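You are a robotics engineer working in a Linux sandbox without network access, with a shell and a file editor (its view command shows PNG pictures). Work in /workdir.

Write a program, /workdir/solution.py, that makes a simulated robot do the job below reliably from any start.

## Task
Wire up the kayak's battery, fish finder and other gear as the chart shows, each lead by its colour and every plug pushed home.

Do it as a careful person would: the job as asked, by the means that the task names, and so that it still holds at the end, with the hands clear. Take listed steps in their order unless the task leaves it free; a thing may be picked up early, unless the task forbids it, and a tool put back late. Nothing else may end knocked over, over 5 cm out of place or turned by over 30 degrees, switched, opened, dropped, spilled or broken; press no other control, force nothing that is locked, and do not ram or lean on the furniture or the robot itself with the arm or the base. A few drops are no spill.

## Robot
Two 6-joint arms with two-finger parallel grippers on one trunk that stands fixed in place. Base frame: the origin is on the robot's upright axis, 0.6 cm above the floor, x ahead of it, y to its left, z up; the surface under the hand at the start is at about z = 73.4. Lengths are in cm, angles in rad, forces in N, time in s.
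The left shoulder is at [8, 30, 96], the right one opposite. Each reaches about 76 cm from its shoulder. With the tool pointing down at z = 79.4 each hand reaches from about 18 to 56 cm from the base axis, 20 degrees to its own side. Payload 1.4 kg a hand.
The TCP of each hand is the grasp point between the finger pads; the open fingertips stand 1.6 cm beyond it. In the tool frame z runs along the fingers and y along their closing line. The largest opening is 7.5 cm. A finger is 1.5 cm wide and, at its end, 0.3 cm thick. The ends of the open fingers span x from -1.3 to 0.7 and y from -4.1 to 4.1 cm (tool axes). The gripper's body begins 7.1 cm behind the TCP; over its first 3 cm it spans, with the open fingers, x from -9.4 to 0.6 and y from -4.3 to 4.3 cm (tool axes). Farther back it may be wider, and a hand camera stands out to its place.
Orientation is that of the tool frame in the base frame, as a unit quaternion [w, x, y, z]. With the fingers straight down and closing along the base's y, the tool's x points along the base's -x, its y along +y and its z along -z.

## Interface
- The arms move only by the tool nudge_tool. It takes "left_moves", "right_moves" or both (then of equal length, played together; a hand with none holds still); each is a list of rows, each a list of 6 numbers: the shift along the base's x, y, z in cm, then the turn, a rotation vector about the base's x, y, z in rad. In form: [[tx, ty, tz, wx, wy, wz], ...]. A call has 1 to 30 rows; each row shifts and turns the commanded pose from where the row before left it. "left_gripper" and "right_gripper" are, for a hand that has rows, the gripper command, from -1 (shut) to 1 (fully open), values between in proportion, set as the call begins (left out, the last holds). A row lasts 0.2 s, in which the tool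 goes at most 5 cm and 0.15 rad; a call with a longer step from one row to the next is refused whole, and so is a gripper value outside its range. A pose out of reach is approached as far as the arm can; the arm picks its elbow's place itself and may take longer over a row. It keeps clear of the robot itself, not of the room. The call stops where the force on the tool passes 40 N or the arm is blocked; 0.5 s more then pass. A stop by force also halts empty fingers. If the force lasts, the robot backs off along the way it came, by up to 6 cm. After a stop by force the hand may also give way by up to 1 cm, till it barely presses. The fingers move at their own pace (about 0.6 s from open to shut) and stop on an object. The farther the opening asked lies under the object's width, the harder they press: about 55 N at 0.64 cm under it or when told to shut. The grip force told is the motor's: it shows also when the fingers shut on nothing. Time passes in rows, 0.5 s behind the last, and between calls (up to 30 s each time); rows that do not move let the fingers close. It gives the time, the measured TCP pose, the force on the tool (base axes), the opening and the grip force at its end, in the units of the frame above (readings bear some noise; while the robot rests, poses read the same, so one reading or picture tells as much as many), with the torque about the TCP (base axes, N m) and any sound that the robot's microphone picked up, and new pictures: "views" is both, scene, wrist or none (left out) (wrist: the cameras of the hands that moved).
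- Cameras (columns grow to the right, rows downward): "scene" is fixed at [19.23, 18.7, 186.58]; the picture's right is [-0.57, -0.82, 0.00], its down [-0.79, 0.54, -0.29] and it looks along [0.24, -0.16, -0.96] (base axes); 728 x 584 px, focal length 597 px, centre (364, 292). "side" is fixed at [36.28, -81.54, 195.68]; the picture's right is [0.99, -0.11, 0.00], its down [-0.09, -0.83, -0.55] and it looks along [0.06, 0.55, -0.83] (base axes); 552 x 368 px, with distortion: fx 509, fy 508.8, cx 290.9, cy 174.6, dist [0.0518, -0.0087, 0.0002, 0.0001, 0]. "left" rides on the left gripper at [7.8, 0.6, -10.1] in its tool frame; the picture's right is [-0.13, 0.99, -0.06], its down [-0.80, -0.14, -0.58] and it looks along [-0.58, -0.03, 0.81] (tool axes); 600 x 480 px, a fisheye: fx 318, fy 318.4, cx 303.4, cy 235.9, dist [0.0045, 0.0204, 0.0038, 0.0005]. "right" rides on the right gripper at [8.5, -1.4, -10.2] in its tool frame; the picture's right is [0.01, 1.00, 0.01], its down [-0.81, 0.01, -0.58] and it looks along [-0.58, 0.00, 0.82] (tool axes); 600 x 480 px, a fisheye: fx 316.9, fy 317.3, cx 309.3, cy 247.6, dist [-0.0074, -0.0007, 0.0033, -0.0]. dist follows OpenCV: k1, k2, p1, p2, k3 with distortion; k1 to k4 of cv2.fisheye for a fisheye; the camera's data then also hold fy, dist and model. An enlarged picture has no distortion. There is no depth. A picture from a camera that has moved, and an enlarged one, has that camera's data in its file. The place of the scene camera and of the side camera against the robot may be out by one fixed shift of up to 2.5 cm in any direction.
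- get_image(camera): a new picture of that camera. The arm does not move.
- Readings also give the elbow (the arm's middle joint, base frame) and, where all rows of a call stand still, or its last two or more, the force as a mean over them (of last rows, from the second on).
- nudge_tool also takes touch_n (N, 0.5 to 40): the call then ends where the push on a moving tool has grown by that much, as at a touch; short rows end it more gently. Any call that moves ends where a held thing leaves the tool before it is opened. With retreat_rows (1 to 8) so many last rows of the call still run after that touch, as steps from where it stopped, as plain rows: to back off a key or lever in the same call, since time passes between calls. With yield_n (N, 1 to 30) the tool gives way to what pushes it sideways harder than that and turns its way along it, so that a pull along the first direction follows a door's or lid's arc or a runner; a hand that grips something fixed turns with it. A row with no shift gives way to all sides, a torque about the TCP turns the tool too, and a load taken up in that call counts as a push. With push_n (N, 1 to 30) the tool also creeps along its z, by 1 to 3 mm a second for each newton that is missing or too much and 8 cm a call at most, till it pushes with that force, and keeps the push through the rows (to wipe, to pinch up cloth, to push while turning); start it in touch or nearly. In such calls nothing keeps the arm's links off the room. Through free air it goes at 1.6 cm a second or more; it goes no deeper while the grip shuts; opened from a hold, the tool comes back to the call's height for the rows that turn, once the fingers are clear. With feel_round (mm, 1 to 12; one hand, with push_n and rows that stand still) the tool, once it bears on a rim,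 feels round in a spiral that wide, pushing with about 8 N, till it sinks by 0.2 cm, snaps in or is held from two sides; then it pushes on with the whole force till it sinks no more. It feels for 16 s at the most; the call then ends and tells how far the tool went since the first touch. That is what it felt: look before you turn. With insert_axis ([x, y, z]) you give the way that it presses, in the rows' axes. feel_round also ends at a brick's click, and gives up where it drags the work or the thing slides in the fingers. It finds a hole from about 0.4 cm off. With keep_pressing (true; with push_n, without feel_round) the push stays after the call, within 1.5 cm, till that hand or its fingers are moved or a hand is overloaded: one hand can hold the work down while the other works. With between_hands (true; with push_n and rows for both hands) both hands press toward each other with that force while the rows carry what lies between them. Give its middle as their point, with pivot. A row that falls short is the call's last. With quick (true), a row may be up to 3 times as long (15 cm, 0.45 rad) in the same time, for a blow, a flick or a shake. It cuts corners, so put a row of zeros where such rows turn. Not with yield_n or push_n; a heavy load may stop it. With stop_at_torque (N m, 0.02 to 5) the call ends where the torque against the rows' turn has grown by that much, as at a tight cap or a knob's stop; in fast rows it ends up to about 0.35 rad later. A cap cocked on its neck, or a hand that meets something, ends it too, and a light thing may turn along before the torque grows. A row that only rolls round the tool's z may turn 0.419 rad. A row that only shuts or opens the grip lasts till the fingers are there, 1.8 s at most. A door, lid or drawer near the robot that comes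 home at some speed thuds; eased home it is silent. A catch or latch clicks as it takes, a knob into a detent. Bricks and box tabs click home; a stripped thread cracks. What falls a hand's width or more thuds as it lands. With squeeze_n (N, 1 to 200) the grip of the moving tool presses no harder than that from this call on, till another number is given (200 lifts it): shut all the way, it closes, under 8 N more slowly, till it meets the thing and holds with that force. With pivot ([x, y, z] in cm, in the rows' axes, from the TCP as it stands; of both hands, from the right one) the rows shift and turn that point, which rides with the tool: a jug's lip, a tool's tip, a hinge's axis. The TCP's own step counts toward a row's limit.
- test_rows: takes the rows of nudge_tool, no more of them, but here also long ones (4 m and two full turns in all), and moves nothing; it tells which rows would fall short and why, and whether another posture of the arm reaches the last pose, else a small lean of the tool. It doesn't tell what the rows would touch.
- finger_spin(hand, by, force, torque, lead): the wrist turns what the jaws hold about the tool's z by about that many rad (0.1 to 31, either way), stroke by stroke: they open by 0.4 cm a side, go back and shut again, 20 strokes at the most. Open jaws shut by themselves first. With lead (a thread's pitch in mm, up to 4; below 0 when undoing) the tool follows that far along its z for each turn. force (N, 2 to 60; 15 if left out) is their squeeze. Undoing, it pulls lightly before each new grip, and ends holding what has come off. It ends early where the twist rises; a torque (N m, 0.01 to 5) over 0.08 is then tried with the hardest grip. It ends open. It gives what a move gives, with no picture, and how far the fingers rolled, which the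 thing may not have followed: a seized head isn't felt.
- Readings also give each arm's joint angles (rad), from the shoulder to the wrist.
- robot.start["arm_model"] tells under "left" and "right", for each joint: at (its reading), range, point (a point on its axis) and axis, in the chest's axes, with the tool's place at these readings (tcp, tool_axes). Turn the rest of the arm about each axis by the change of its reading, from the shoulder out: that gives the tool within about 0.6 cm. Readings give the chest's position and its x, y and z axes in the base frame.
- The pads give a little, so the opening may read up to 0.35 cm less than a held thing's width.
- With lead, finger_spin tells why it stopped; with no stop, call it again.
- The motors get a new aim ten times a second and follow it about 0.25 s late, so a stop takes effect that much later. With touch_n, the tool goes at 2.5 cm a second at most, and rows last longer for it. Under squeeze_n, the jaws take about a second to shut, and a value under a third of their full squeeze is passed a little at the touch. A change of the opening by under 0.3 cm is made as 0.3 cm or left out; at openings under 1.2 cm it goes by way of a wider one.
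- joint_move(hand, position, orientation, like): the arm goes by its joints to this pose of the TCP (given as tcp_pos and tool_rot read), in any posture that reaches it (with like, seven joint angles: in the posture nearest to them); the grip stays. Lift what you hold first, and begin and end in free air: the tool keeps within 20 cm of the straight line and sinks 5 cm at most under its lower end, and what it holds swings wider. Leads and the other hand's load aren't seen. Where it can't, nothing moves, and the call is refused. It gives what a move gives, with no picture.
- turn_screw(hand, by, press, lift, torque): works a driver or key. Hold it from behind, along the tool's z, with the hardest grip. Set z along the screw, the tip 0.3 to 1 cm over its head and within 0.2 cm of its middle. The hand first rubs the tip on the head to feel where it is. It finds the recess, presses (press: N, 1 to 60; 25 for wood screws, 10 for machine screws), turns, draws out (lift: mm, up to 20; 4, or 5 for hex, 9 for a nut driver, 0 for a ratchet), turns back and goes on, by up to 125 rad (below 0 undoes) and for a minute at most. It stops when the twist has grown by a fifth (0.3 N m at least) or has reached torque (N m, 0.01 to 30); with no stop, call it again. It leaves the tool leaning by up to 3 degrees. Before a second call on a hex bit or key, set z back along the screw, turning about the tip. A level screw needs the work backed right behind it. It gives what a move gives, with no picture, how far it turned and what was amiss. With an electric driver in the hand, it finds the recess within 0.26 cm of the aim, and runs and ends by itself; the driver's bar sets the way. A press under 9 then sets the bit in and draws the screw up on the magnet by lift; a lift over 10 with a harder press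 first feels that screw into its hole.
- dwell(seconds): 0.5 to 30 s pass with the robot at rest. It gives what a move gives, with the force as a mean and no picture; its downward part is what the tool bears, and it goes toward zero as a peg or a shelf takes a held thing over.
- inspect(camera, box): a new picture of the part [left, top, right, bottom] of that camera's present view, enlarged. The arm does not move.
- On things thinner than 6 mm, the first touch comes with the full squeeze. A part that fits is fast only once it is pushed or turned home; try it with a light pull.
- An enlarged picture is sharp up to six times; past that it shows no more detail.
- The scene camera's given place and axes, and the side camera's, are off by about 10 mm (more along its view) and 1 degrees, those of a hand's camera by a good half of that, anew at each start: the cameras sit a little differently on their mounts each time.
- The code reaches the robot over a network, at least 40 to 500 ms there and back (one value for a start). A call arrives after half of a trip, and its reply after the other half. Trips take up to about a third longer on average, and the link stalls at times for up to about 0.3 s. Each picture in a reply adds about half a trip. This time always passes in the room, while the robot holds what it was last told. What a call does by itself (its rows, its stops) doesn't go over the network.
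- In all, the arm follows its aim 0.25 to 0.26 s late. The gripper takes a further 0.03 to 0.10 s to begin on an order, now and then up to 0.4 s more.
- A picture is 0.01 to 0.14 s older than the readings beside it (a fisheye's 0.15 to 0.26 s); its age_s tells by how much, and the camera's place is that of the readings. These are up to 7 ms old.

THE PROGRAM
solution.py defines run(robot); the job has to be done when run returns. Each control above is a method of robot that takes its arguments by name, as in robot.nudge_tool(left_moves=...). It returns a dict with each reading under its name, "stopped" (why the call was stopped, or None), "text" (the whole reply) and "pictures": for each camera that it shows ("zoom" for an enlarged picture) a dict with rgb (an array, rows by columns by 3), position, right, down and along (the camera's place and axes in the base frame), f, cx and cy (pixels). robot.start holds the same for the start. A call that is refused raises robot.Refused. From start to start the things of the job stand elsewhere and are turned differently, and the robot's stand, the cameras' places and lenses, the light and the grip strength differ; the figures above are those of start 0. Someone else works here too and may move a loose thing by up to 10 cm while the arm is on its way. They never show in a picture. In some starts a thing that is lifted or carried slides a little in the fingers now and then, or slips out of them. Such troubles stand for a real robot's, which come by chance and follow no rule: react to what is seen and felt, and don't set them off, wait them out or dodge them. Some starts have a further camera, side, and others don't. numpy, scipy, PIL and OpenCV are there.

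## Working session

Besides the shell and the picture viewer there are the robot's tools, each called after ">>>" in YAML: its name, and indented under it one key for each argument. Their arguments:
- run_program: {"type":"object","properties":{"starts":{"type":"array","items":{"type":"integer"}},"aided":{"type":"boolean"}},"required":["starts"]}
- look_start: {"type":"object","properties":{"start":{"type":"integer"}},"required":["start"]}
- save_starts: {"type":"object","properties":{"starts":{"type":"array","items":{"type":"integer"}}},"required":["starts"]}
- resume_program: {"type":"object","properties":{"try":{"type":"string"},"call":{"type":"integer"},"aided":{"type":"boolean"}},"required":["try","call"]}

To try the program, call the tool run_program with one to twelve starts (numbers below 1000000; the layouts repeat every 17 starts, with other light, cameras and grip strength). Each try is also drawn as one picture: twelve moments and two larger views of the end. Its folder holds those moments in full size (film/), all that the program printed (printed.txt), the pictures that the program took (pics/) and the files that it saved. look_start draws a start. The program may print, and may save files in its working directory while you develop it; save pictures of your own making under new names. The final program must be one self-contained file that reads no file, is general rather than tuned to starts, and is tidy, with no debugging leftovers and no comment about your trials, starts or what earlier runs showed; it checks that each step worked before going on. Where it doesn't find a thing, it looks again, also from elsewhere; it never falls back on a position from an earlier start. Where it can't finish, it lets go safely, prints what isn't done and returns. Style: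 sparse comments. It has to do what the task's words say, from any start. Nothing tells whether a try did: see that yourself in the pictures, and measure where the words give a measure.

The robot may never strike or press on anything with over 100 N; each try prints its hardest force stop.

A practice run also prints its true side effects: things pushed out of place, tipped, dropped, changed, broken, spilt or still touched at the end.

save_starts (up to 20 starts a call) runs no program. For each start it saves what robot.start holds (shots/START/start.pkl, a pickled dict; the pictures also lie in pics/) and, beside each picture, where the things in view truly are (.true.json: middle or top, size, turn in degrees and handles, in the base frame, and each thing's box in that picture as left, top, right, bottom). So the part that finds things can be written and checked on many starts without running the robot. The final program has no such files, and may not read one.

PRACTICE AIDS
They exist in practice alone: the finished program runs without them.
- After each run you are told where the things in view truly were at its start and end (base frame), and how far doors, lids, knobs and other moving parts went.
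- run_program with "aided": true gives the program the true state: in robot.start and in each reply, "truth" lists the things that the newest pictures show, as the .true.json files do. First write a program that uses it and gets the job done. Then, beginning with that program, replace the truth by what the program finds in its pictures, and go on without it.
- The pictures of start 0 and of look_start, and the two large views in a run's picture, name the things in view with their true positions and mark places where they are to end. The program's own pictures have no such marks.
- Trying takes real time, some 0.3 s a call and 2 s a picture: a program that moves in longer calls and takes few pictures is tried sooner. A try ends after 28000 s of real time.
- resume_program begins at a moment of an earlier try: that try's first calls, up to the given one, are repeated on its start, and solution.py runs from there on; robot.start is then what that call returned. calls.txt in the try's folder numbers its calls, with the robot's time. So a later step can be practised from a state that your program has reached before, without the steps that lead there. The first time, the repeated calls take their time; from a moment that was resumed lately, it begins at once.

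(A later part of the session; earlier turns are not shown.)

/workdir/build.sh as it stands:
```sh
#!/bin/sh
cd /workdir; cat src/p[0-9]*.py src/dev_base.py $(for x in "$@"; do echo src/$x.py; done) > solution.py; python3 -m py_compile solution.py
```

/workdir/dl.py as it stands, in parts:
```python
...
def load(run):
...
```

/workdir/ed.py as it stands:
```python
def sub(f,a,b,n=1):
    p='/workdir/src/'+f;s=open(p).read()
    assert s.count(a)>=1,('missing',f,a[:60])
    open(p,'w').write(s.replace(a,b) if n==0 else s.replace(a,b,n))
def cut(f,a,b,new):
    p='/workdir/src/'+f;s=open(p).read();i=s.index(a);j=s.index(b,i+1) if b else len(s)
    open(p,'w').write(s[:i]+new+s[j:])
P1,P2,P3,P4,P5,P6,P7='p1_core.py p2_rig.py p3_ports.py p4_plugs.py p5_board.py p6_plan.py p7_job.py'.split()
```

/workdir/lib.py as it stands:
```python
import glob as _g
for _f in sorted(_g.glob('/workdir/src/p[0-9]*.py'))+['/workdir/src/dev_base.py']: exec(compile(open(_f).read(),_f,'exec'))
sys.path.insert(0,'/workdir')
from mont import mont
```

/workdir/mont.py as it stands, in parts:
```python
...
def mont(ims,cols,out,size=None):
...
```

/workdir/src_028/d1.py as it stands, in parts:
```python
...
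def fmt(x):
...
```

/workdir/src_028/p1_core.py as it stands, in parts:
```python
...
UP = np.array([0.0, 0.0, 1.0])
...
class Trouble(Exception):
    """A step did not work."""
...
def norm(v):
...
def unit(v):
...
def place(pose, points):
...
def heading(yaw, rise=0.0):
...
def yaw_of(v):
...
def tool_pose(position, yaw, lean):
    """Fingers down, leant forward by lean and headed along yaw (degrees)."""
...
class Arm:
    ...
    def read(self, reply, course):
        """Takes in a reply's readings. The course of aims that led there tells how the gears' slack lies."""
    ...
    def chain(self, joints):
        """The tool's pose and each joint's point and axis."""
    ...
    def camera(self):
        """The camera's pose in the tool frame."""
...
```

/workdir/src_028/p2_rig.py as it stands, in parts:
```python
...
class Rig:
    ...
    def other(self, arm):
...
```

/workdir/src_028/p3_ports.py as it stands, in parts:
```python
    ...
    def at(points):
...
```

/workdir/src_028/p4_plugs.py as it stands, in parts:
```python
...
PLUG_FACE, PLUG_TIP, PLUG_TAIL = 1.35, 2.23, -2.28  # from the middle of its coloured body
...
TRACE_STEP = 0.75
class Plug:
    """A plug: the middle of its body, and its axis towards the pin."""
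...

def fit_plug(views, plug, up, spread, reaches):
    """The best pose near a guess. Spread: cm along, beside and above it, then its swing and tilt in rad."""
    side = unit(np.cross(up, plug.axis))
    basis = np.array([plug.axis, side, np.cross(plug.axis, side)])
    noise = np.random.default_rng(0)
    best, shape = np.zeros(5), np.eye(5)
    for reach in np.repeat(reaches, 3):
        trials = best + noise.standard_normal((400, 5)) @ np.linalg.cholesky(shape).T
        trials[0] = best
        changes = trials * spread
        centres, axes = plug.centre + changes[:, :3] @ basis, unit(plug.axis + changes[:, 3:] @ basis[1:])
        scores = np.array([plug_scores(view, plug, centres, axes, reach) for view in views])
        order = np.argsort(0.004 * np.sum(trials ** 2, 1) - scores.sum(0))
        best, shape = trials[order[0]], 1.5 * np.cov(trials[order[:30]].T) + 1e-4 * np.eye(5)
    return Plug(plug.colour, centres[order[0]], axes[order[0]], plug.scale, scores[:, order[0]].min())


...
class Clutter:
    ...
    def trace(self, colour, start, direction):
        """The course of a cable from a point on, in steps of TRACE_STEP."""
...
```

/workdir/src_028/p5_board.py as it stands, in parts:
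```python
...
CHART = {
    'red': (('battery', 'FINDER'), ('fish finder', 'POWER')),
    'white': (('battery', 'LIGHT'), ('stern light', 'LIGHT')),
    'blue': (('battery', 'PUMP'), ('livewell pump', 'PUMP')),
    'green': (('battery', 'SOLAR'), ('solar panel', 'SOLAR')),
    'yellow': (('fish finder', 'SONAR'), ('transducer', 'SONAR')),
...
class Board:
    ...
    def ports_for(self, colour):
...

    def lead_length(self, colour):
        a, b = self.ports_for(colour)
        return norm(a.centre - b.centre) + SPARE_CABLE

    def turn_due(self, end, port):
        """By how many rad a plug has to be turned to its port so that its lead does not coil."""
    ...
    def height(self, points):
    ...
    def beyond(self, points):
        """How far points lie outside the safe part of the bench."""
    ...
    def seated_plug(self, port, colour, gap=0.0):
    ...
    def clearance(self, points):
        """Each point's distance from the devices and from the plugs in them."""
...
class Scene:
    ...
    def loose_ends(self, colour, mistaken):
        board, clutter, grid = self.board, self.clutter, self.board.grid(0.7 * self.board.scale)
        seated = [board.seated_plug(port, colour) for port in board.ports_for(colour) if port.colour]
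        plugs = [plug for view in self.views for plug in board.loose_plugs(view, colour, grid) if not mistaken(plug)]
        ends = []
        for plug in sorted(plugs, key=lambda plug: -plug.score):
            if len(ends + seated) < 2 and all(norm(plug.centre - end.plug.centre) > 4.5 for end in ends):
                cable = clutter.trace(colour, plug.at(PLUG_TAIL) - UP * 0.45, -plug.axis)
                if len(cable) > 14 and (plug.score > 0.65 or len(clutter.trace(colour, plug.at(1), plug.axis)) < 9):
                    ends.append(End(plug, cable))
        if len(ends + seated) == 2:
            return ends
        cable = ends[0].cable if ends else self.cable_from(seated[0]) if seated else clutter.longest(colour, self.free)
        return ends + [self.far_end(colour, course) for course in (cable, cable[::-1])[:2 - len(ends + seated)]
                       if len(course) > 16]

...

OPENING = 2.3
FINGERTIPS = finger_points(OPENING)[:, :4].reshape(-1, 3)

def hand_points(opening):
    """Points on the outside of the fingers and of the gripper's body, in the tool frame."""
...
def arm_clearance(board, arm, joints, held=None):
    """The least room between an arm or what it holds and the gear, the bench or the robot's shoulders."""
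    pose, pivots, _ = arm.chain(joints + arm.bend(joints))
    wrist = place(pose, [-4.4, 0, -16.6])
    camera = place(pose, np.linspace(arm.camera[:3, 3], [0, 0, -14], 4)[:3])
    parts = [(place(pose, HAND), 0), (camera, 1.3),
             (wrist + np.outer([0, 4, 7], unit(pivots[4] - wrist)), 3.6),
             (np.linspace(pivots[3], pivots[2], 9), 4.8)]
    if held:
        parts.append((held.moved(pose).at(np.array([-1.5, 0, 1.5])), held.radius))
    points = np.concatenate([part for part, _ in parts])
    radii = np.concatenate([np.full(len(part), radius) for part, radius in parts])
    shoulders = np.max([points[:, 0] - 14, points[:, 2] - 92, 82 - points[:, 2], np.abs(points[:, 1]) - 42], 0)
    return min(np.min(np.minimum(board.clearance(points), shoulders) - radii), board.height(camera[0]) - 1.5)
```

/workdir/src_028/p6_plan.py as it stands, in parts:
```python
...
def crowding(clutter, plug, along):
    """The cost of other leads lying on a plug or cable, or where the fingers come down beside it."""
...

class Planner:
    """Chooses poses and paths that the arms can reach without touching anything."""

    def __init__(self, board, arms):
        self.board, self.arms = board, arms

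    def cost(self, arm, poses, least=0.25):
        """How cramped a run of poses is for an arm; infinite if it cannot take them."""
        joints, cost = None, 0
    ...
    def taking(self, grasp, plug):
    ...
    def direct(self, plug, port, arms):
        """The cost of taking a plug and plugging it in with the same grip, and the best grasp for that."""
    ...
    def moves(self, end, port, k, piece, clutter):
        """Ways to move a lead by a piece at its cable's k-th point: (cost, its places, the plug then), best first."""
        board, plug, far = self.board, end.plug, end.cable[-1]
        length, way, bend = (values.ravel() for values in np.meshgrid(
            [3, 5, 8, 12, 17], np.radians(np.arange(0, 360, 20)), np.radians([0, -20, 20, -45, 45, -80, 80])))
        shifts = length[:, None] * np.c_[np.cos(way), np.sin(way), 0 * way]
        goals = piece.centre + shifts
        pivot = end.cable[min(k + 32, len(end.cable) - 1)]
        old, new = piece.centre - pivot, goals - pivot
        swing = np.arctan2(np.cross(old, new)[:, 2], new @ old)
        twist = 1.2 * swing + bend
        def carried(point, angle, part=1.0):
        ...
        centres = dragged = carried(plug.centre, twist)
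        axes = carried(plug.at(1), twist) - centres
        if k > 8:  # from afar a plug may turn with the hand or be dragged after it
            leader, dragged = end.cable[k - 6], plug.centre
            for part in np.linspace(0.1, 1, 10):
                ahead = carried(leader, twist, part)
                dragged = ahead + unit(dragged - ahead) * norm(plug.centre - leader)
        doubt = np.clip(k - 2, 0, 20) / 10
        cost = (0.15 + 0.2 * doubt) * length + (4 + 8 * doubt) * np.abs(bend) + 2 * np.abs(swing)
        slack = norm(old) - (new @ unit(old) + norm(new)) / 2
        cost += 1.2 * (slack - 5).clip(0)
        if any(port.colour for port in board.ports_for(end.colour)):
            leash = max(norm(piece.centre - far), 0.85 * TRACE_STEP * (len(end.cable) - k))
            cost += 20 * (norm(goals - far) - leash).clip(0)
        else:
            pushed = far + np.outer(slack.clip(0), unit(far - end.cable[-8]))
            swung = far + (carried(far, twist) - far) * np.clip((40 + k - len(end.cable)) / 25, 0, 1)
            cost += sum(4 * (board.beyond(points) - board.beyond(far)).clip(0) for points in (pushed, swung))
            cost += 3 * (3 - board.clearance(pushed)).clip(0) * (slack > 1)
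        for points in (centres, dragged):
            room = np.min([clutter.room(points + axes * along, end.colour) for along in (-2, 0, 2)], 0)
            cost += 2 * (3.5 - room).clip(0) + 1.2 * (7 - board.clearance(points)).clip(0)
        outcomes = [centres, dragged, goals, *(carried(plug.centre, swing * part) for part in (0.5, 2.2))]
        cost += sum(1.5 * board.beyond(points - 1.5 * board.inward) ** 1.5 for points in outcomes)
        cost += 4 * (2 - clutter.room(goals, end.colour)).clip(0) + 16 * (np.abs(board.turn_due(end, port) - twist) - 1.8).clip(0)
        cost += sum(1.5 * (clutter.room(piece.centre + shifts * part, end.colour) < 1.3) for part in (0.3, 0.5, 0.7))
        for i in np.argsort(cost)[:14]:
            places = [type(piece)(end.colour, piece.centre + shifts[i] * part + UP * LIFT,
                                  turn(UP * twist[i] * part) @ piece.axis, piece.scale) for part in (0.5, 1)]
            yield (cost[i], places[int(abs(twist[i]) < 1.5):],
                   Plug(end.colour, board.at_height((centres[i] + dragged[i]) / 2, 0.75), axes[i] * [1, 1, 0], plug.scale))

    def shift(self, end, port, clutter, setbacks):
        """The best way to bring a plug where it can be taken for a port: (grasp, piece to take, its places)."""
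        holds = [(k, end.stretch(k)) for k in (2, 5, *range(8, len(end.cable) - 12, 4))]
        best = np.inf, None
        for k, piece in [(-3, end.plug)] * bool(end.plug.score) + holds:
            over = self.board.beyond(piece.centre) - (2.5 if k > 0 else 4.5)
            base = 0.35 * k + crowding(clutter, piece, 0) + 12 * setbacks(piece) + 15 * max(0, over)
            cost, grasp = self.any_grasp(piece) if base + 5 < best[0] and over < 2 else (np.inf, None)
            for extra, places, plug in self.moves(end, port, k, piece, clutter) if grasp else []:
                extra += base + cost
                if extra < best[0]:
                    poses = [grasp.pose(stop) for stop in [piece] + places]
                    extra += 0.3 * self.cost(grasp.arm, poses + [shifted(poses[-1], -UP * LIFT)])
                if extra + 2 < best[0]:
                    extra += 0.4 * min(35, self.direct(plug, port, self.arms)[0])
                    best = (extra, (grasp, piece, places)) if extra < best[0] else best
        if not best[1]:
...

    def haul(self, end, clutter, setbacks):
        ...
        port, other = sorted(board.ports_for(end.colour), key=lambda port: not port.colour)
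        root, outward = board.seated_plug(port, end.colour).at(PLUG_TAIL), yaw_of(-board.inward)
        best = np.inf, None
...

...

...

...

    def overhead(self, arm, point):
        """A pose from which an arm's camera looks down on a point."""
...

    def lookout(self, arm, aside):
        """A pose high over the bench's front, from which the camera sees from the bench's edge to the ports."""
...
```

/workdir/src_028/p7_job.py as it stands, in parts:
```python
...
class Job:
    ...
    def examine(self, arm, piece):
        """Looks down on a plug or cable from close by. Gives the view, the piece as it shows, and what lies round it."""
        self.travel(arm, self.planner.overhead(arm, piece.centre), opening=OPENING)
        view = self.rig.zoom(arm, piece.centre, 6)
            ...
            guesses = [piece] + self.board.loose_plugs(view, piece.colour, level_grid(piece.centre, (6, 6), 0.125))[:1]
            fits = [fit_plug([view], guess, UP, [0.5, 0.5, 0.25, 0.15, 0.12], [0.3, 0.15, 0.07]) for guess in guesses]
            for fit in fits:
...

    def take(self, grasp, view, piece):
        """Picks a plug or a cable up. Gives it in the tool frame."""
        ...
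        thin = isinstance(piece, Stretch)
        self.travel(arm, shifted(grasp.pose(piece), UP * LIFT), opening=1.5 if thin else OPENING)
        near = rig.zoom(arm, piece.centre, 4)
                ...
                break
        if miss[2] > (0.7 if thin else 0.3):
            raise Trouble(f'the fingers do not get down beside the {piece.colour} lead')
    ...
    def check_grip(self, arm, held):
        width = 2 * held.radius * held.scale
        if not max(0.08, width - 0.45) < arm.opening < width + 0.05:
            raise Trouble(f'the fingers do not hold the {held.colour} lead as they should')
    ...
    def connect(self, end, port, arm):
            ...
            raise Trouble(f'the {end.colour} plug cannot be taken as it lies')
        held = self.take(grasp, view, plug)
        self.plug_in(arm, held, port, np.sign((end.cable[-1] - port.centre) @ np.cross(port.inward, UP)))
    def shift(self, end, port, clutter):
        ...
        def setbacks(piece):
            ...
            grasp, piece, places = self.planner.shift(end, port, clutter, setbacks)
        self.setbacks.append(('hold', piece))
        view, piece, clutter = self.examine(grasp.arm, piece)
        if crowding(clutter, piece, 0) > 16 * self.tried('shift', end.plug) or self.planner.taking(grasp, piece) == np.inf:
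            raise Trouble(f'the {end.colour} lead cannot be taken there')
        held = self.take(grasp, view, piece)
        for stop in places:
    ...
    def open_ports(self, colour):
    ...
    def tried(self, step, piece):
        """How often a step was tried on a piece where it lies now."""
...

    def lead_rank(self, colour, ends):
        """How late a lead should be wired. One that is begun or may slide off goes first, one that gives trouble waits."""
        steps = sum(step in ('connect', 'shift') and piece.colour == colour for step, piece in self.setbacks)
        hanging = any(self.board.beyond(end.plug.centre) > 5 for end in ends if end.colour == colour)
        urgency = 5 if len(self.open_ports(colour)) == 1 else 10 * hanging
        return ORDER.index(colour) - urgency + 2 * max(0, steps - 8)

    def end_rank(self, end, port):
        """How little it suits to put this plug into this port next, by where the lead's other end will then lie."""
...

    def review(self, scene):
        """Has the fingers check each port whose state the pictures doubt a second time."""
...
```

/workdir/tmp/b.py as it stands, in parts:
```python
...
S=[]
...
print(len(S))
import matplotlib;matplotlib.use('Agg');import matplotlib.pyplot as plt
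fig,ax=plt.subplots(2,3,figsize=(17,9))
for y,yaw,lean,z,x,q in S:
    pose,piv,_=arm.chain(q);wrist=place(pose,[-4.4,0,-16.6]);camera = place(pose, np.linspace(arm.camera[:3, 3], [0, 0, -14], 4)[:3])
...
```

View /workdir/tmp/lk.png

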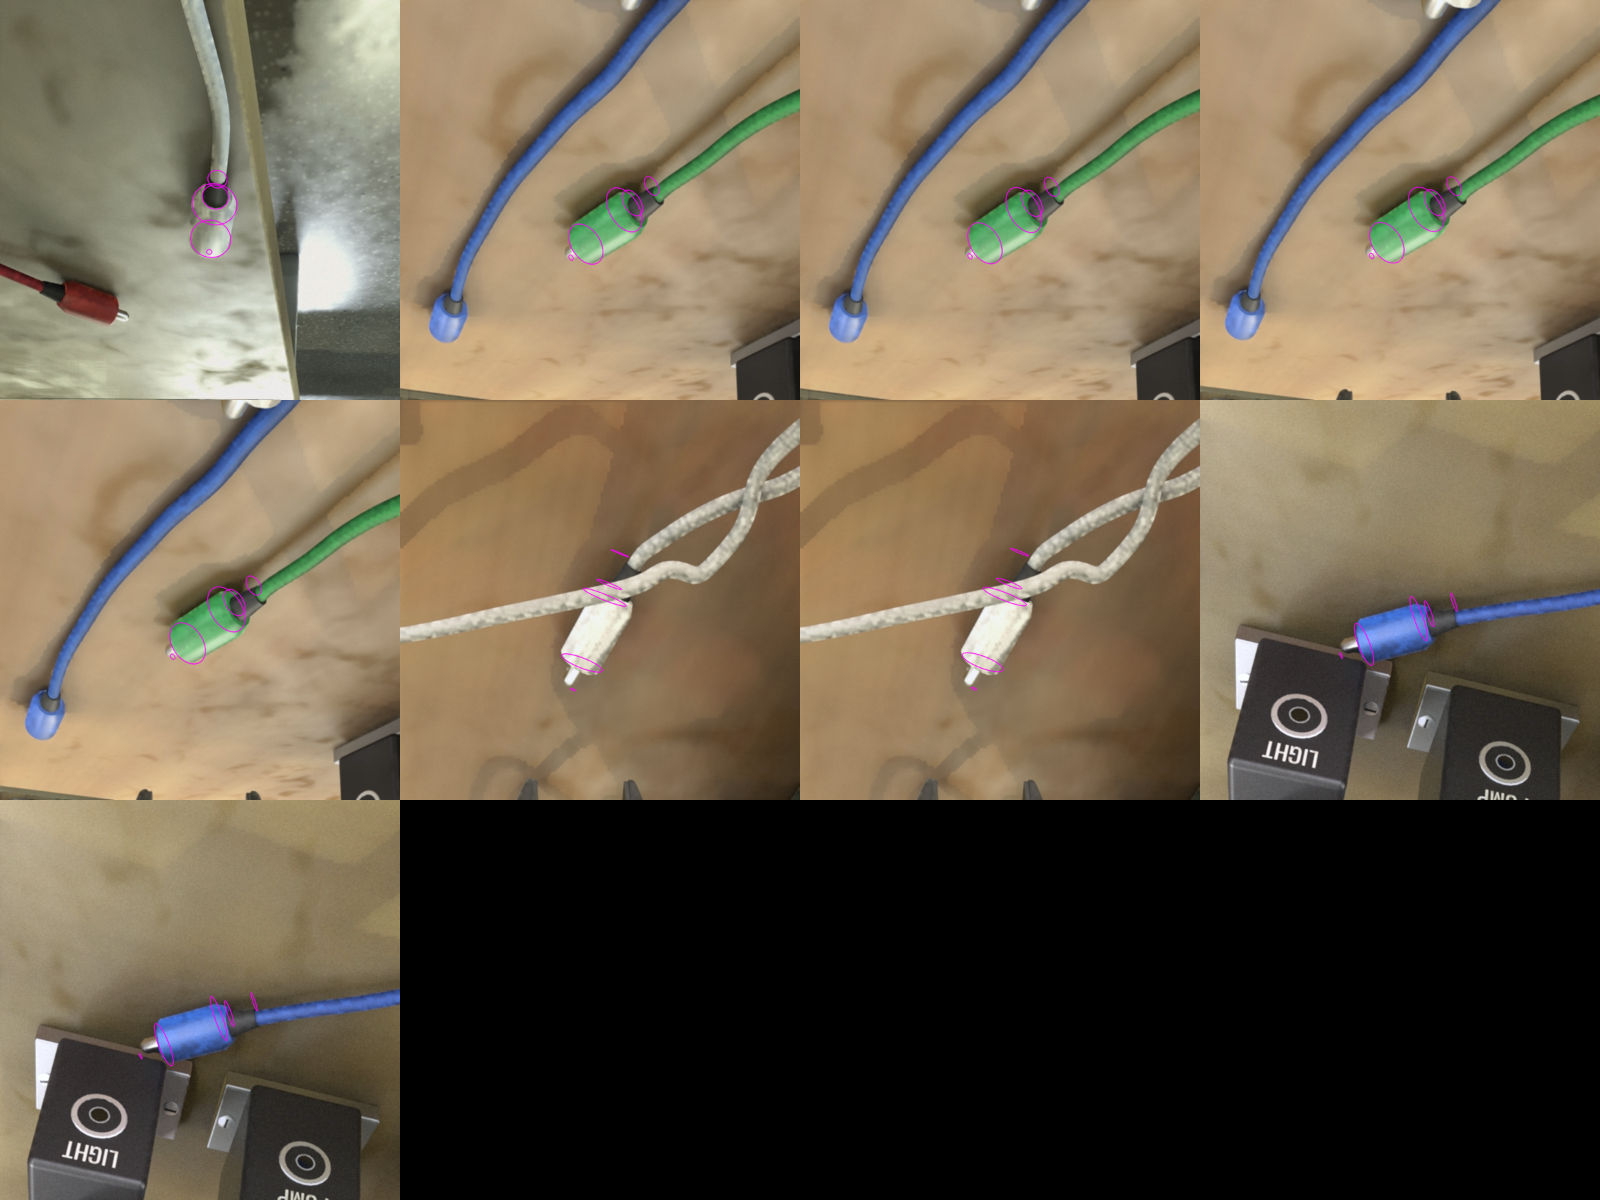

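```bash
cd /workdir && python3 - <<'E'
s=open('tmp/b.py').read()
s=s.replace("import matplotlib;matplotlib.use('Agg');import matplotlib.pyplot as plt\nfig,ax=plt.subplots(2,3,figsize=(17,9))\n","A=[]\n")
s=s[:s.index("    ax[0,0]")]+'''    A.append((*p,i,y,x,yaw))
A=np.array(A)
def sc(a,b,n):
    im=np.full((380,560,3),255,np.uint8);f=lambda v,u,w:int((v-u.min())/np.ptp(u)*(w-50)+30)
    for u,v,i in zip(a,b,A[:,3]): cv2.circle(im,(f(u,a,560),380-f(v,b,380)),3,[(0,0,255),(0,180,0),(255,0,0),(0,0,0)][int(i)],-1)
    for u in np.linspace(a.min(),a.max(),9): cv2.putText(im,'%.0f'%u,(f(u,a,560)-8,375),0,.4,0)
    for v in np.linspace(b.min(),b.max(),9): cv2.putText(im,'%.1f'%v,(0,384-f(v,b,380)),0,.4,0)
    cv2.putText(im,n,(250,12),0,.5,0);return im
mont([sc(A[:,1],A[:,0],'y,x'),sc(A[:,0],A[:,2],'x,z'),sc(A[:,1],A[:,2],'y,z')],3,'tmp/v.png')
pickle.dump(S,open('tmp/S.pkl','wb'))
'''
open('tmp/b.py','w').write(s)
E
python3 tmp/b.py
```

```text
285
```

```bash
cd /workdir && cat > tmp/g2.py <<'E'
exec(open('dl.py').read())
F=[]
for d in sorted(glob.glob('runs/028*')):
    run=d[5:];L=load(run);b=[r for r in L if r[0]=='look'][0][3]
    R=list({r[1]:r for r in L[::-1] if r[0]=='fit' and len(r[2])==1}.values())[::-1];F+=[(run,b,r) for r in R]
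    T=[r for r in L if r[0]=='fit' and len(r[2])==2]
    print(run,'k%.3f'%b.scale,np.array([r[-1].score for r in R][:14]),'h2',np.array([b.height(r[-1].centre) for r in T][:12]))
pickle.dump(F,open('tmp/F.pkl','wb'))
for run,b,r in F:
    if (run[-2:],r[1]) in(('60',176),('61',257),('59',174)):
        for k in (1,.95,.9):
            g=r[3];g=Plug(g.colour,g.centre,g.axis,g.scale*k);f=fit_plug(r[2],g,*r[4:7]);print(k,fmt(f),b.height(f.centre).round(2),end=' | ')
            f=fit_plug(r[2],g,UP,r[5],[.2,.12,.07]);print(fmt(f))
E
python3 tmp/g2.py
```

```text
028_start59 k0.998 [0.67 0.83 0.8  0.84 0.86 0.44 0.79 0.84 0.8  0.77 0.81 0.77 0.65 0.87] h2 [0.3  0.33 0.73 0.78 0.58 0.69 0.89 0.51 0.61 0.57 0.3  0.33]
028_start60 k1.050 [0.79 0.65 0.51 0.51 0.86 0.83 0.91 0.87 0.86 0.89 0.89 0.85 0.9  0.89] h2 [0.52 0.48 0.79 0.65 0.73 0.96 1.04 0.63 0.6  0.89 0.4  0.53]
028_start61 k1.047 [0.79 0.41 0.72 0.72 0.62 0.85 0.5  0.85 0.86 0.81 0.84 0.84 0.85 0.76] h2 [0.52 0.4  0.68 0.42 0.67 0.55 0.49 0.42 0.5  0.44 0.57]
028_start62 k1.050 [0.83 0.84 0.89 0.82 0.83 0.75 0.86 0.76 0.86 0.89 0.88] h2 [0.73 0.7  0.58 0.32 0.7  0.46 0.62 0.35 0.5  0.45]
028_start63 k1.039 [0.86 0.83 0.85 0.87 0.83 0.85 0.84 0.86 0.88 0.81 0.83 0.92 0.9 ] h2 [0.56 0.48 0.62 0.58 0.39 0.89 0.96 0.88 0.81 0.51 0.74 0.56]
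028_start64 k1.013 [0.86 0.72 0.69 0.72 0.84 0.91 0.9  0.87 0.86 0.82 0.91 0.91] h2 [0.46 0.58 0.49 0.62 0.81 1.1  0.44 0.58 0.6  0.73]
028_start65 k1.013 [0.81 0.85 0.66 0.8  0.78 0.9  0.88 0.88 0.86 0.61 0.86 0.87 0.83 0.87] h2 [0.31 0.48 0.57 0.58 0.64 0.86 0.41 0.51 0.42 0.62 0.49 0.5 ]
028_start66 k0.982 [0.87 0.81 0.89 0.82 0.88 0.86 0.88] h2 [0.7  0.79 0.74 0.73 0.71 0.6  0.64]
028_start67 k1.049 [0.81 0.76 0.8  0.74 0.83 0.88 0.8  0.7  0.79 0.88 0.88 0.88 0.76 0.84] h2 [0.59 0.57 0.73 0.66 0.95 0.86 0.57 0.79 0.64 0.86 0.62 0.7 ]
028_start68 k1.002 [0.81 0.81 0.9  0.79 0.74 0.85 0.85 0.85 0.89 0.9  0.85] h2 [0.54 0.68 0.55 0.6  0.71 0.57 0.58 0.34 0.55 0.81 0.19]
028_start69 k1.058 [0.86 0.78 0.87 0.75 0.92 0.77 0.81 0.77 0.82 0.84 0.82 0.82 0.92] h2 [0.51 0.42 0.46 0.55 0.51 0.6  0.72 0.48 0.5  0.37 0.4  0.27]
028_start70 k0.995 [0.77 0.87 0.85 0.9  0.88 0.92 0.87 0.9  0.9  0.78 0.83] h2 [0.54 0.46 0.56 0.57 0.56 0.69 0.62 0.2  0.43 0.37 0.39]
1 w[27.7 29.4 74.5] y71 r-3 s0.43 0.43 | w[27.6 29.1 74.7] y70 r-2 s0.45
0.95 w[27.7 29.4 74.5] y73 r-1 s0.42 0.5 | w[27.7 29.5 74.5] y72 r1 s0.45
0.9 w[27.6 29.4 74.6] y73 r2 s0.43 0.54 | w[27.6 29.4 74.6] y72 r2 s0.45
1 g[ 31.9 -27.1  74.1] y-111 r2 s0.76 0.59 | g[ 31.9 -27.   74.2] y-109 r1 s0.77
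0.95 g[ 31.7 -26.7  74.4] y-105 r7 s0.51 0.85 | g[ 31.8 -26.7  74.4] y-111 r4 s0.77
0.9 g[ 31.6 -26.6  74.4] y-108 r11 s0.48 0.86 | g[ 31.6 -26.4  74.7] y-113 r6 s0.75
1 b[ 48.4 -31.1  74.6] y-56 r9 s0.50 0.61 | b[ 48.4 -31.   74.7] y-62 r0 s0.78
0.95 b[ 48.3 -31.1  74.7] y-58 r13 s0.56 0.69 | b[ 48.1 -31.   75.1] y-63 r2 s0.77
0.9 b[ 48.  -31.1  75.1] y-57 r14 s0.56 1.06 | b[ 47.7 -31.   75.6] y-67 r7 s0.73
```

View /workdir/tmp/v.png

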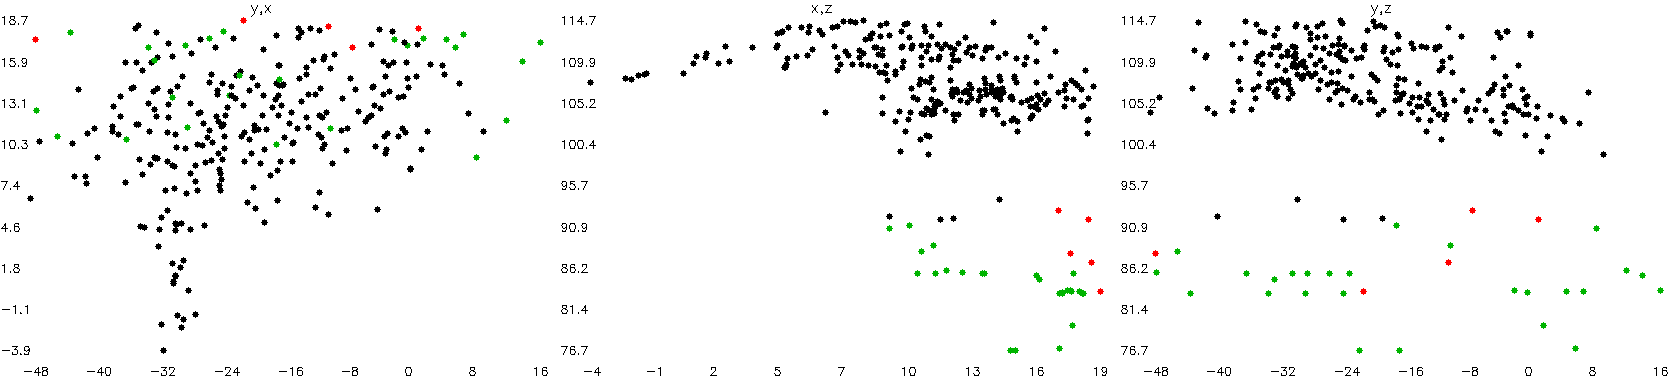

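```bash
cd /workdir && cat > tmp/b2.py <<'E'
exec(open('dl.py').read())
from scipy.optimize import least_squares
arm,out=pickle.load(open('runs/030_start60/B.pkl','rb'));S=pickle.load(open('tmp/S.pkl','rb'))
def parts(q,op):
    pose,piv,_=arm.chain(q);wrist=place(pose,[-4.4,0,-16.6]);camera = place(pose, np.linspace(arm.camera[:3, 3], [0, 0, -14], 4)[:3])
    return [place(pose,hand_points(op)),camera,wrist+np.outer([0,4,7],unit(piv[4]-wrist)),np.linspace(piv[3],piv[2],9)]
P=[np.array(x) for x in zip(*[parts(s[-1],7.5) for s in S])]
def d(p,P=P):
    X,Z0,Z1,Y=p[:4];o=[]
    for pts,r in zip(P,[0,*p[4:7]]):
        b=np.array([pts[...,0]-X,np.maximum(pts[...,2]-Z1,Z0-pts[...,2]),np.abs(pts[...,1])-Y])
        o.append((np.sqrt((b.clip(0)**2).sum(0))+b.max(0).clip(None,0)).min(1)-r)
    return np.array(o)
p0=np.array([14,82,92,42,1.3,3.6,4.8,0])
D=d(p0);print(np.percentile(D.min(0),[0,10,50,90,100]))
for i in range(4): print(i,(D.argmin(0)==i).sum(),np.percentile(D.min(0)[D.argmin(0)==i],[0,10,50,90,100]) if (D.argmin(0)==i).any() else '')
r=least_squares(lambda p:np.r_[d(p).min(0)-p[7],.05*(p-p0)],p0+[0,0,0,0,0,0,0,2],loss='soft_l1',f_scale=.3);print(r.x)
D=d(r.x)-r.x[7]
for i in range(4): print(i,(D.argmin(0)==i).sum(),np.percentile(D.min(0)[D.argmin(0)==i],[0,10,50,90,100]) if (D.argmin(0)==i).any() else '')
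for k in np.argsort(-D.min(0))[:14]: print(np.array(S[k][:5]).round(),D[:,k],S[k][5])
E
python3 tmp/b2.py
```

```text
[-5.15 -1.99  2.16  4.31  5.42]
0 135 [-2.54 -0.77  2.21  3.09  5.33]
1 96 [-5.15 -2.78  3.2   4.64  5.42]
2 9 [1.71 1.75 2.45 3.93 4.03]
3 45 [-4.53 -2.08  0.81  4.05  4.98]
[20.2  75.87 88.61 48.04  2.2   2.34  4.74 -3.39]
0 146 [-0.78 -0.38 -0.02  0.49  3.69]
1 138 [-2.27 -1.22  0.04  0.71  2.37]
2 1 [-0. -0. -0. -0. -0.]
3 0 
[-26.  22.  15.  86.  23.] [ 3.69  5.72 15.81 20.3 ] [ 0.02 -0.28  2.55  0.69  1.24 -0.3 ]
[-22.  22.  15.  86.  24.] [ 3.28  6.41 15.27 20.04] [ 0.64 -0.22  2.52  0.64  1.89  0.18]
[-38. -42.  35.  86.  24.] [ 2.63  2.37 14.7  18.56] [-0.29 -0.64  2.8   0.41  1.83  0.38]
[-44. -46.  15.  86.  20.] [ 1.35  6.33 15.74 20.51] [-0.77 -0.28  2.53  0.61  1.58  0.03]
[-12.  26.  48.  81.  31.] [ 5.51  1.11  7.53 10.38] [ 0.85  0.11  2.75 -0.5   2.03  0.09]
[-23.  19.  42.  86.  25.] [ 3.2   1.11 13.34 16.74] [ 0.69 -0.67  2.89  0.25  2.    0.1 ]
[-26.  45.  15.  86.  22.] [ 1.1   6.43 15.14 19.78] [ 0.53 -0.51  2.7   0.62  1.75 -0.31]
[ 3. 15. 60. 86. 32.] [ 6.67  0.95 10.83 13.3 ] [ 1.13  0.29  2.31 -0.32  2.3   0.54]
[-6. 28. 60. 81. 31.] [4.59 0.94 5.45 6.42] [ 0.78  0.32  2.87 -1.11  1.71  0.37]
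[ 3. 44. 42. 76. 28.] [2.23 0.94 2.96 6.38] [ 1.13  0.57  2.29 -0.39  2.01  0.12]
[-26. -14.  42.  86.  25.] [ 4.32  0.84 13.85 17.61] [ 0.51 -0.68  2.85  0.38  2.05  0.6 ]
[-21.  12.  35.  76.  31.] [6.82 0.81 7.38 7.99] [ 0.4   0.25  2.79 -0.51  1.68  0.15]
[-9. 21. 35. 76. 31.] [6.65 0.81 7.01 8.27] [ 0.77  0.37  2.56 -0.37  1.8   0.34]
[ -7. 140.  15.  81.  26.] [ 0.79 10.32 10.56 15.01] [ 0.87  0.14  2.42  0.31  1.31 -1.57]
```

```bash
cd /workdir && cat >> tmp/b2.py <<'E'
print('----')
for z in (75.5,81,86):
  for lean in (0,15,35,48,60):
    I=[k for k,s in enumerate(S) if s[3]==z and s[2]==lean];I.sort(key=lambda k:abs(S[k][1]))
    if z<86: print(z,lean,' '.join('%d:%.0f'%(abs(S[k][1]),S[k][4]) for k in I))
E
python3 tmp/b2.py | sed -n '/----/,$p'; grep -n "def finger_points" -A14 src/p1*.py; grep -n "def tool_pose" -A8 src/p1*.py
```

```text
----
75.5 0 4:20 28:20 29:26 30:20 34:20 35:21 35:26 35:20 51:25 57:25 63:21 65:21 65:22 69:24 70:23 76:24 84:21 91:23
75.5 15 1:30 4:30 21:28 24:29 26:28 32:26 37:26 37:27 40:27 47:23 49:26 51:26 53:24 56:24 56:27 67:23 70:23 78:22 85:24 91:23 93:25 132:26
75.5 35 6:32 6:32 8:32 11:32 11:31 12:31 13:32 20:31 23:32 31:30 36:29 38:28 40:28 42:29 45:24 46:28 50:25 70:24 78:25 85:23 97:23 102:24 103:24 105:26 131:24
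75.5 48 0:32 1:30 9:30 9:30 14:30 16:30 25:29 28:28 32:28 35:28 37:29 37:24 41:27 44:26 55:24 58:24 62:23 63:24 70:24 71:24 74:25 78:24 79:24 83:22 94:23 96:21 97:21 97:21 99:26 100:23 109:25 130:24
75.5 60 0:30 0:31 8:30 8:31 9:30 14:30 19:23 29:29 32:29 41:27 67:24 68:24 79:24 85:26 101:22 119:22 120:22 126:21
81 0 19:20 21:20 72:22 76:22 100:26 127:25
81 15 16:21 22:21 26:20 29:21 37:22 38:23 50:22 51:22 52:22 55:22 58:22 62:24 65:22 67:21 74:21 76:23 81:23 87:22 113:23 139:26 146:23
81 35 1:32 11:32 18:31 19:22 30:29 40:28 45:28 60:24 82:23 85:23 107:24 110:22 117:22
81 48 7:32 26:31 31:31 40:30 44:29 46:27 52:27 53:26 63:25 65:23 75:22 75:25 82:23 91:23 104:22 117:21 117:21 130:21
81 60 16:32 27:31 35:30 57:25 61:24 82:24 132:20
101:def finger_points(opening):
102-    """Points on the outside of either finger, from its tip up, in the tool frame."""
103-    outline = [(0.5, 1.6, 0.3), (-0.5, 1.6, 0.3), (0.6, 0.3, 0.6), (-1.5, 0.3, 0.6), (0.6, -1.5, 1.2), (-3, -1.5, 0.9),
104-               (0.6, -3.5, 1.9), (-5, -3.4, 1.2), (-7.3, -4.7, 1.5), (-8.3, -5, 1.8), (-9.2, -5.3, 2), (0.6, -6, 2.7),
105-               (-4, -6, 2.7)]
106-    return np.array([[(x, way * (opening / 2 + y), z) for x, z, thick in outline for y in (0, thick)]
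107-                     for way in (1, -1)])
108-
109-
110-def camera_pose(picture):
111-    axes = np.c_[picture['right'], picture['down'], picture['along']]
112-    return frame(picture['position'], Rotation.from_matrix(axes).as_matrix())
113-
114-
115-class View:
89:def tool_pose(position, yaw, lean):
90-    """Fingers down, leant forward by lean and headed along yaw (degrees)."""
91-    axes = turn(UP * np.radians(yaw)) @ turn([0, -np.radians(lean), 0]) @ np.diag([-1.0, 1, -1])
92-    return frame(position, axes)
93-
94-
95-def meeting_point(origins, directions, weights=1.0):
96-    across = np.eye(3) - directions[:, :, None] * directions[:, None]
97-    across = across * np.reshape(weights, (-1, 1, 1))
```

```bash
cd /workdir && cat > tmp/b3.py <<'E'
exec(open('tmp/b2.py').read().split('p0=')[0])
T=np.array([arm.chain(s[-1])[0] for s in S])
def dd(p):
    cam=np.array([[p[8],p[9],p[10]],[p[11],p[12],p[13]]])
    Q=list(P);Q[1]=np.einsum('nij,kj->nki',T[:,:3,:3],cam)+T[:,None,:3,3]
    return d(p,Q)-p[7]
p0=np.array([14,0,90,42,1.3,3.6,4.8,2,8.5,1,-10.2,8.5,-2,-11.2])
r=least_squares(lambda p:np.r_[dd(p).min(0),.05*(p-p0)],p0,loss='soft_l1',f_scale=.3);print(r.x,arm.camera[:3,3])
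D=dd(r.x)
for i in range(4): print(i,(D.argmin(0)==i).sum(),np.percentile(D.min(0)[D.argmin(0)==i],[0,10,50,90,100]) if (D.argmin(0)==i).any() else '')
for k in np.argsort(-abs(D.min(0)))[:8]: print(np.array(S[k][:5]).round(),D[:,k],S[k][5])
E
python3 tmp/b3.py
```

```text
[ 19.55   0.    88.59  46.44   0.79   2.03   4.7   -2.9    9.33  -1.27 -11.55   9.68  -0.43 -11.26] [  7.99  -1.33 -10.11]
0 155 [-0.61 -0.33 -0.01  0.38  3.86]
1 129 [-2.37 -1.52  0.03  0.38  1.53]
2 1 [-0. -0. -0. -0. -0.]
3 0 
[-26.  22.  15.  86.  23.] [ 3.86  7.52 15.86 19.97] [ 0.02 -0.28  2.55  0.69  1.24 -0.3 ]
[-22.  22.  15.  86.  24.] [ 3.45  7.75 15.21 19.64] [ 0.64 -0.22  2.52  0.64  1.89  0.18]
[-38. -42.  35.  86.  24.] [ 2.8   3.26 14.54 18.13] [-0.29 -0.64  2.8   0.41  1.83  0.38]
[-27. -58.  48.  76.  24.] [-0.02 -2.37  3.38  7.18] [0.68 0.46 2.54 0.53 2.37 1.75]
[-22. -28.  48.  76.  28.] [ 2.6  -2.31  3.55  6.78] [0.79 0.41 2.58 0.08 2.44 1.14]
[-47. -35.  48.  76.  28.] [ 2.36 -2.11  2.49  4.51] [-0.67  0.42  2.96 -1.08  1.53 -0.04]
[-44. -46.  15.  86.  20.] [ 2.11  7.92 15.59 20.08] [-0.77 -0.28  2.53  0.61  1.58  0.03]
[-10.  -1.  48.  76.  30.] [ 3.02 -2.11  2.7   5.88] [ 0.95  0.42  2.63 -0.48  2.23  0.77]
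```

```bash
cd /workdir && cat > tmp/e.py <<'E'
from ed import *
# body
sub(P5,'''the gear, the bench or the robot's shoulders."""''','''the gear, the bench or the robot's trunk."""''')
sub(P5,'''    shoulders = np.max([points[:, 0] - 14, points[:, 2] - 92, 82 - points[:, 2], np.abs(points[:, 1]) - 42], 0)
    return min(np.min(np.minimum(board.clearance(points), shoulders) - radii), board.height(camera[0]) - 1.5)
''','''    trunk = np.min([np.max(np.maximum(low - points, points - high), 1) for low, high in TRUNK], 0)
    return min(np.min(board.clearance(points) - radii), np.min(trunk - 2.3 * (radii > 0)), board.height(camera[0]) - 1.5)
''')
sub(P5,'''OPENING = 2.3
''','''TRUNK = [((0, -45, 78.5), (16.9, 45, 86)), ((0, -42, 86), (14, 42, 92))]  # opposite corners of its parts
OPENING = 2.3
''')
# plug whose cable goes over the edge
sub(P5,'''                if len(cable) > 14 and (plug.score > 0.65 or len(clutter.trace(colour, plug.at(1), plug.axis)) < 9):
''','''                if plug.score > 0.65 and len(cable) > (7 if board.beyond(cable[-1]) > 2.5 else 14) or (
                        len(cable) > 14 and len(clutter.trace(colour, plug.at(1), plug.axis)) < 9):
''')
sub(P5,'''    def lead_length(self, colour):''','''    def root(self, colour):
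        """Where a lead's cable leaves the plug that is plugged in, if one is."""
        return next((self.seated_plug(port, colour).at(PLUG_TAIL) for port in self.ports_for(colour) if port.colour), None)

    def lead_length(self, colour):''')
# moves
sub(P6,'''        if any(port.colour for port in board.ports_for(end.colour)):
            leash = max(norm(piece.centre - far), 0.85 * TRACE_STEP * (len(end.cable) - k))
            cost += 20 * (norm(goals - far) - leash).clip(0)
''','''        if root is not None:
            leash = max(norm(piece.centre - root), 0.85 * TRACE_STEP * (len(end.cable) - k) * (norm(far - root) < 12))
            cost += 20 * (norm(goals - root) - leash).clip(0)
''')
sub(P6,'''board, plug, far = self.board, end.plug, end.cable[-1]''','''board, plug, far, root = self.board, end.plug, end.cable[-1], self.board.root(end.colour)''')
sub(P6,'''        cost = (0.15 + 0.2 * doubt) * length +''','''        cost = (0.15 + 0.2 * doubt + crowding(clutter, piece, 0) / 60) * length
        cost +=''')
sub(P6,'''        outcomes = [centres, dragged, goals, *(carried(plug.centre, swing * part) for part in (0.5, 2.2))]
''','''        nearer = (shifts @ unit(plug.centre - end.cable[max(k, 0)])).clip(0)
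        shoved = plug.centre + np.outer(nearer, plug.axis - 0.5 * board.inward) if k > 8 else centres
        outcomes = [centres, dragged, shoved, goals, *(carried(plug.centre, swing * part) for part in (0.5, 2.2))]
''')
sub(P6,'''            base = 0.35 * k + crowding(clutter, piece, 0) + 12 * setbacks(piece) + 15 * max(0, over)
''','''            base = (0.35 + 0.5 * min(3, self.board.beyond(end.plug.centre))) * max(k, 0) + 15 * max(0, over)
            base += crowding(clutter, piece, 0) * (1 if k > 0 else 0.4) + 12 * setbacks(piece)
''')
sub(P6,'''        root, outward = board.seated_plug(port, end.colour).at(PLUG_TAIL), yaw_of(-board.inward)''','''        root, outward = board.root(end.colour), yaw_of(-board.inward)''')
cut(P6,'    def overhead(','    def lookout(','''    def overhead(self, arm, piece):
        """A pose from which an arm's camera looks down on a plug or cable, if it can be helped not along it."""
        bearing = yaw_of(piece.centre - arm.points[0])
        for most, lean, height, swing in itertools.product((0.6, 1), (0, -12, 12, 25, 40), (9, 13, 17), (0, -40, 40, -80, 80)):
            ahead = heading(bearing + swing) * (2 - height * np.tan(np.radians(lean)))
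            pose = tool_pose(piece.centre + ahead + UP * height, bearing + swing, lean)
            sight = unit(piece.centre - place(pose, arm.camera[:3, 3]))
            if abs(sight @ piece.axis) < most and self.cost(arm, [pose], least=1.5) < np.inf:
                return pose
        raise Trouble('a lead cannot be looked at')

''')
sub(P6,'''class Planner:''','''def opening_for(clutter, piece, along):
    """An opening with which the fingertips come down on the bare bench beside a plug or cable."""
    def room(opening):
        tips = piece.at(along + np.linspace(-0.5, 0.5, 3))[:, None] + np.outer([1, -1], side) * (opening / 2 + 0.15)
        return min(0.3, clutter.room(tips, piece.colour).min())

    side = unit(np.cross(UP, piece.axis))
    openings = (1.5, OPENING, 1.0) if isinstance(piece, Stretch) else (OPENING, 1.8)
    return max(openings, key=room) if max(map(room, openings)) > 0 else openings[1]


class Planner:''')
sub(P7,'self.planner.overhead(arm, piece.centre)','self.planner.overhead(arm, piece)')
sub(P7,'''[0.3, 0.15, 0.07]) for guess in guesses]''','''reaches)
                    for guess in guesses for reaches in ([0.3, 0.15, 0.07], [0.2, 0.12, 0.07])]''')
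sub(P7,'def take(self, grasp, view, piece):','def take(self, grasp, view, piece, clutter):')
sub(P7,'opening=1.5 if thin else OPENING)','opening=opening_for(clutter, piece, grasp.along))')
sub(P7,'self.take(grasp, view, plug)','self.take(grasp, view, plug, clutter)')
sub(P7,'self.take(grasp, view, piece)','self.take(grasp, view, piece, clutter)')
sub(P7,'(0.7 if thin else 0.3)','(0.7 if thin else 0.3 if grasp.lean > 40 else 0.5)')
sub(P7,'''        if not max(0.08, width - 0.45) < arm.opening < width + 0.05:''','''        if not max(0.08, width - 0.45) < arm.opening < max(0.95, width + 0.05):''')
sub(P7,'''        if crowding(clutter, piece, 0) > 16 * self.tried('shift', end.plug) or self.planner.taking(grasp, piece) == np.inf:''',
'''        if crowding(clutter, piece, 0) > bearable or self.planner.taking(grasp, piece) == np.inf:''')
sub(P7,'''        self.setbacks.append(('hold', piece))
''','''        self.setbacks.append(('hold', piece))
        bearable = crowding(clutter, piece, 0) + 16 * self.tried('shift', end.plug)
''')
cut(P7,'    def end_rank(','    def review(','''    def end_rank(self, end, port, ends):
        """How little it suits to put this plug into this port next, by how the rest of the lead will then lie."""
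        board = self.board
        rank = 2 * port.misses - 4 * min(6, board.beyond(end.plug.centre)) + 5 * (not end.plug.score)
        ports = self.open_ports(end.colour)
        if len(ports) == 1:
            return rank
        far = next((other.plug for other in ends if other.colour == end.colour and other is not end),
                   Plug(end.colour, end.cable[-1], end.cable[-1] - end.cable[-7], board.scale))
        crossed = (far.centre - end.plug.centre) @ unit(port.centre - ports[port is ports[0]].centre)
        length, span = board.lead_length(end.colour) - 2, far.centre - port.centre
        slack = max(0, 0.85 * length - norm(span))
        pushed = far.at(slack) - 0.3 * board.inward * slack
        bulge = max(0, length ** 2 - span @ span) / max(1, length + span @ board.inward) * 0.42
        risk = 2 * board.beyond(pushed) + 4 * board.beyond(port.centre - board.inward * bulge)
        landing = port.centre[1] + np.sign(span[1]) * (length - 7)
        looped = any(other.colour and abs(other.centre[1] - landing) < 6 for other in board.ports.values())
        return rank + max(0, crossed) + 0.25 * slack + risk + 6 * looped

    def choose(self, scene):
        """The end to deal with next, its port, and a grasp if it is to be plugged in as it lies."""
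        ends = [end for colour in CHART if self.open_ports(colour)
                for end in scene.loose_ends(colour, lambda plug: self.tried('find', plug) > (plug.score > 0.65))]
        if not ends:
            raise Trouble('no loose lead is seen')
        for end in sorted(ends, key=lambda end: -self.board.beyond(end.plug.centre)):
            ports = self.open_ports(end.colour)
            brink = self.board.beyond(end.plug.centre)
            if len(ports) == 2 and 1 < brink < 11 and self.tried('shift', end.plug) < min(4, brink) and self.steps(end.colour) < 10:
                return end, min(ports, key=lambda port: self.end_rank(end, port, ends)), None
        colour = min((end.colour for end in ends), key=lambda colour: self.lead_rank(colour, ends))
        choices = []
        for end, port in itertools.product([end for end in ends if end.colour == colour], self.open_ports(colour)):
            rank = self.end_rank(end, port, ends)
            choices.append((rank + 22 + 7 * self.tried('shift', end.plug), end, port, None))
            if (end.plug.score or not self.board.beyond(end.plug.centre)) and abs(self.board.turn_due(end, port)) < np.pi:
                effort, grasp = self.planner.direct(end.plug, port, self.rig.arms)
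                effort += 2 * crowding(scene.clutter, end.plug, -0.6) + 36 * self.tried('connect', end.plug)
                choices.append((rank + effort / 2, end, port, grasp))
        return min(choices, key=lambda choice: choice[0])[1:]

''')
sub(P7,'''        steps = sum(step in ('connect', 'shift') and piece.colour == colour for step, piece in self.setbacks)
''','')
sub(P7,'max(0, steps - 8)','max(0, self.steps(colour) - 8)')
sub(P7,'''    def lead_rank(''','''    def steps(self, colour):
        return sum(step in ('connect', 'shift') and piece.colour == colour for step, piece in self.setbacks)

    def lead_rank(''')
E
python3 - < tmp/e.py && ./build.sh d1 && python3 dec.py 028_start66:27,89,186,205 028_start60:27,76,292,325,401 028_start59:27 028_start68:27 028_start64:27
```

```text
(no output)
```

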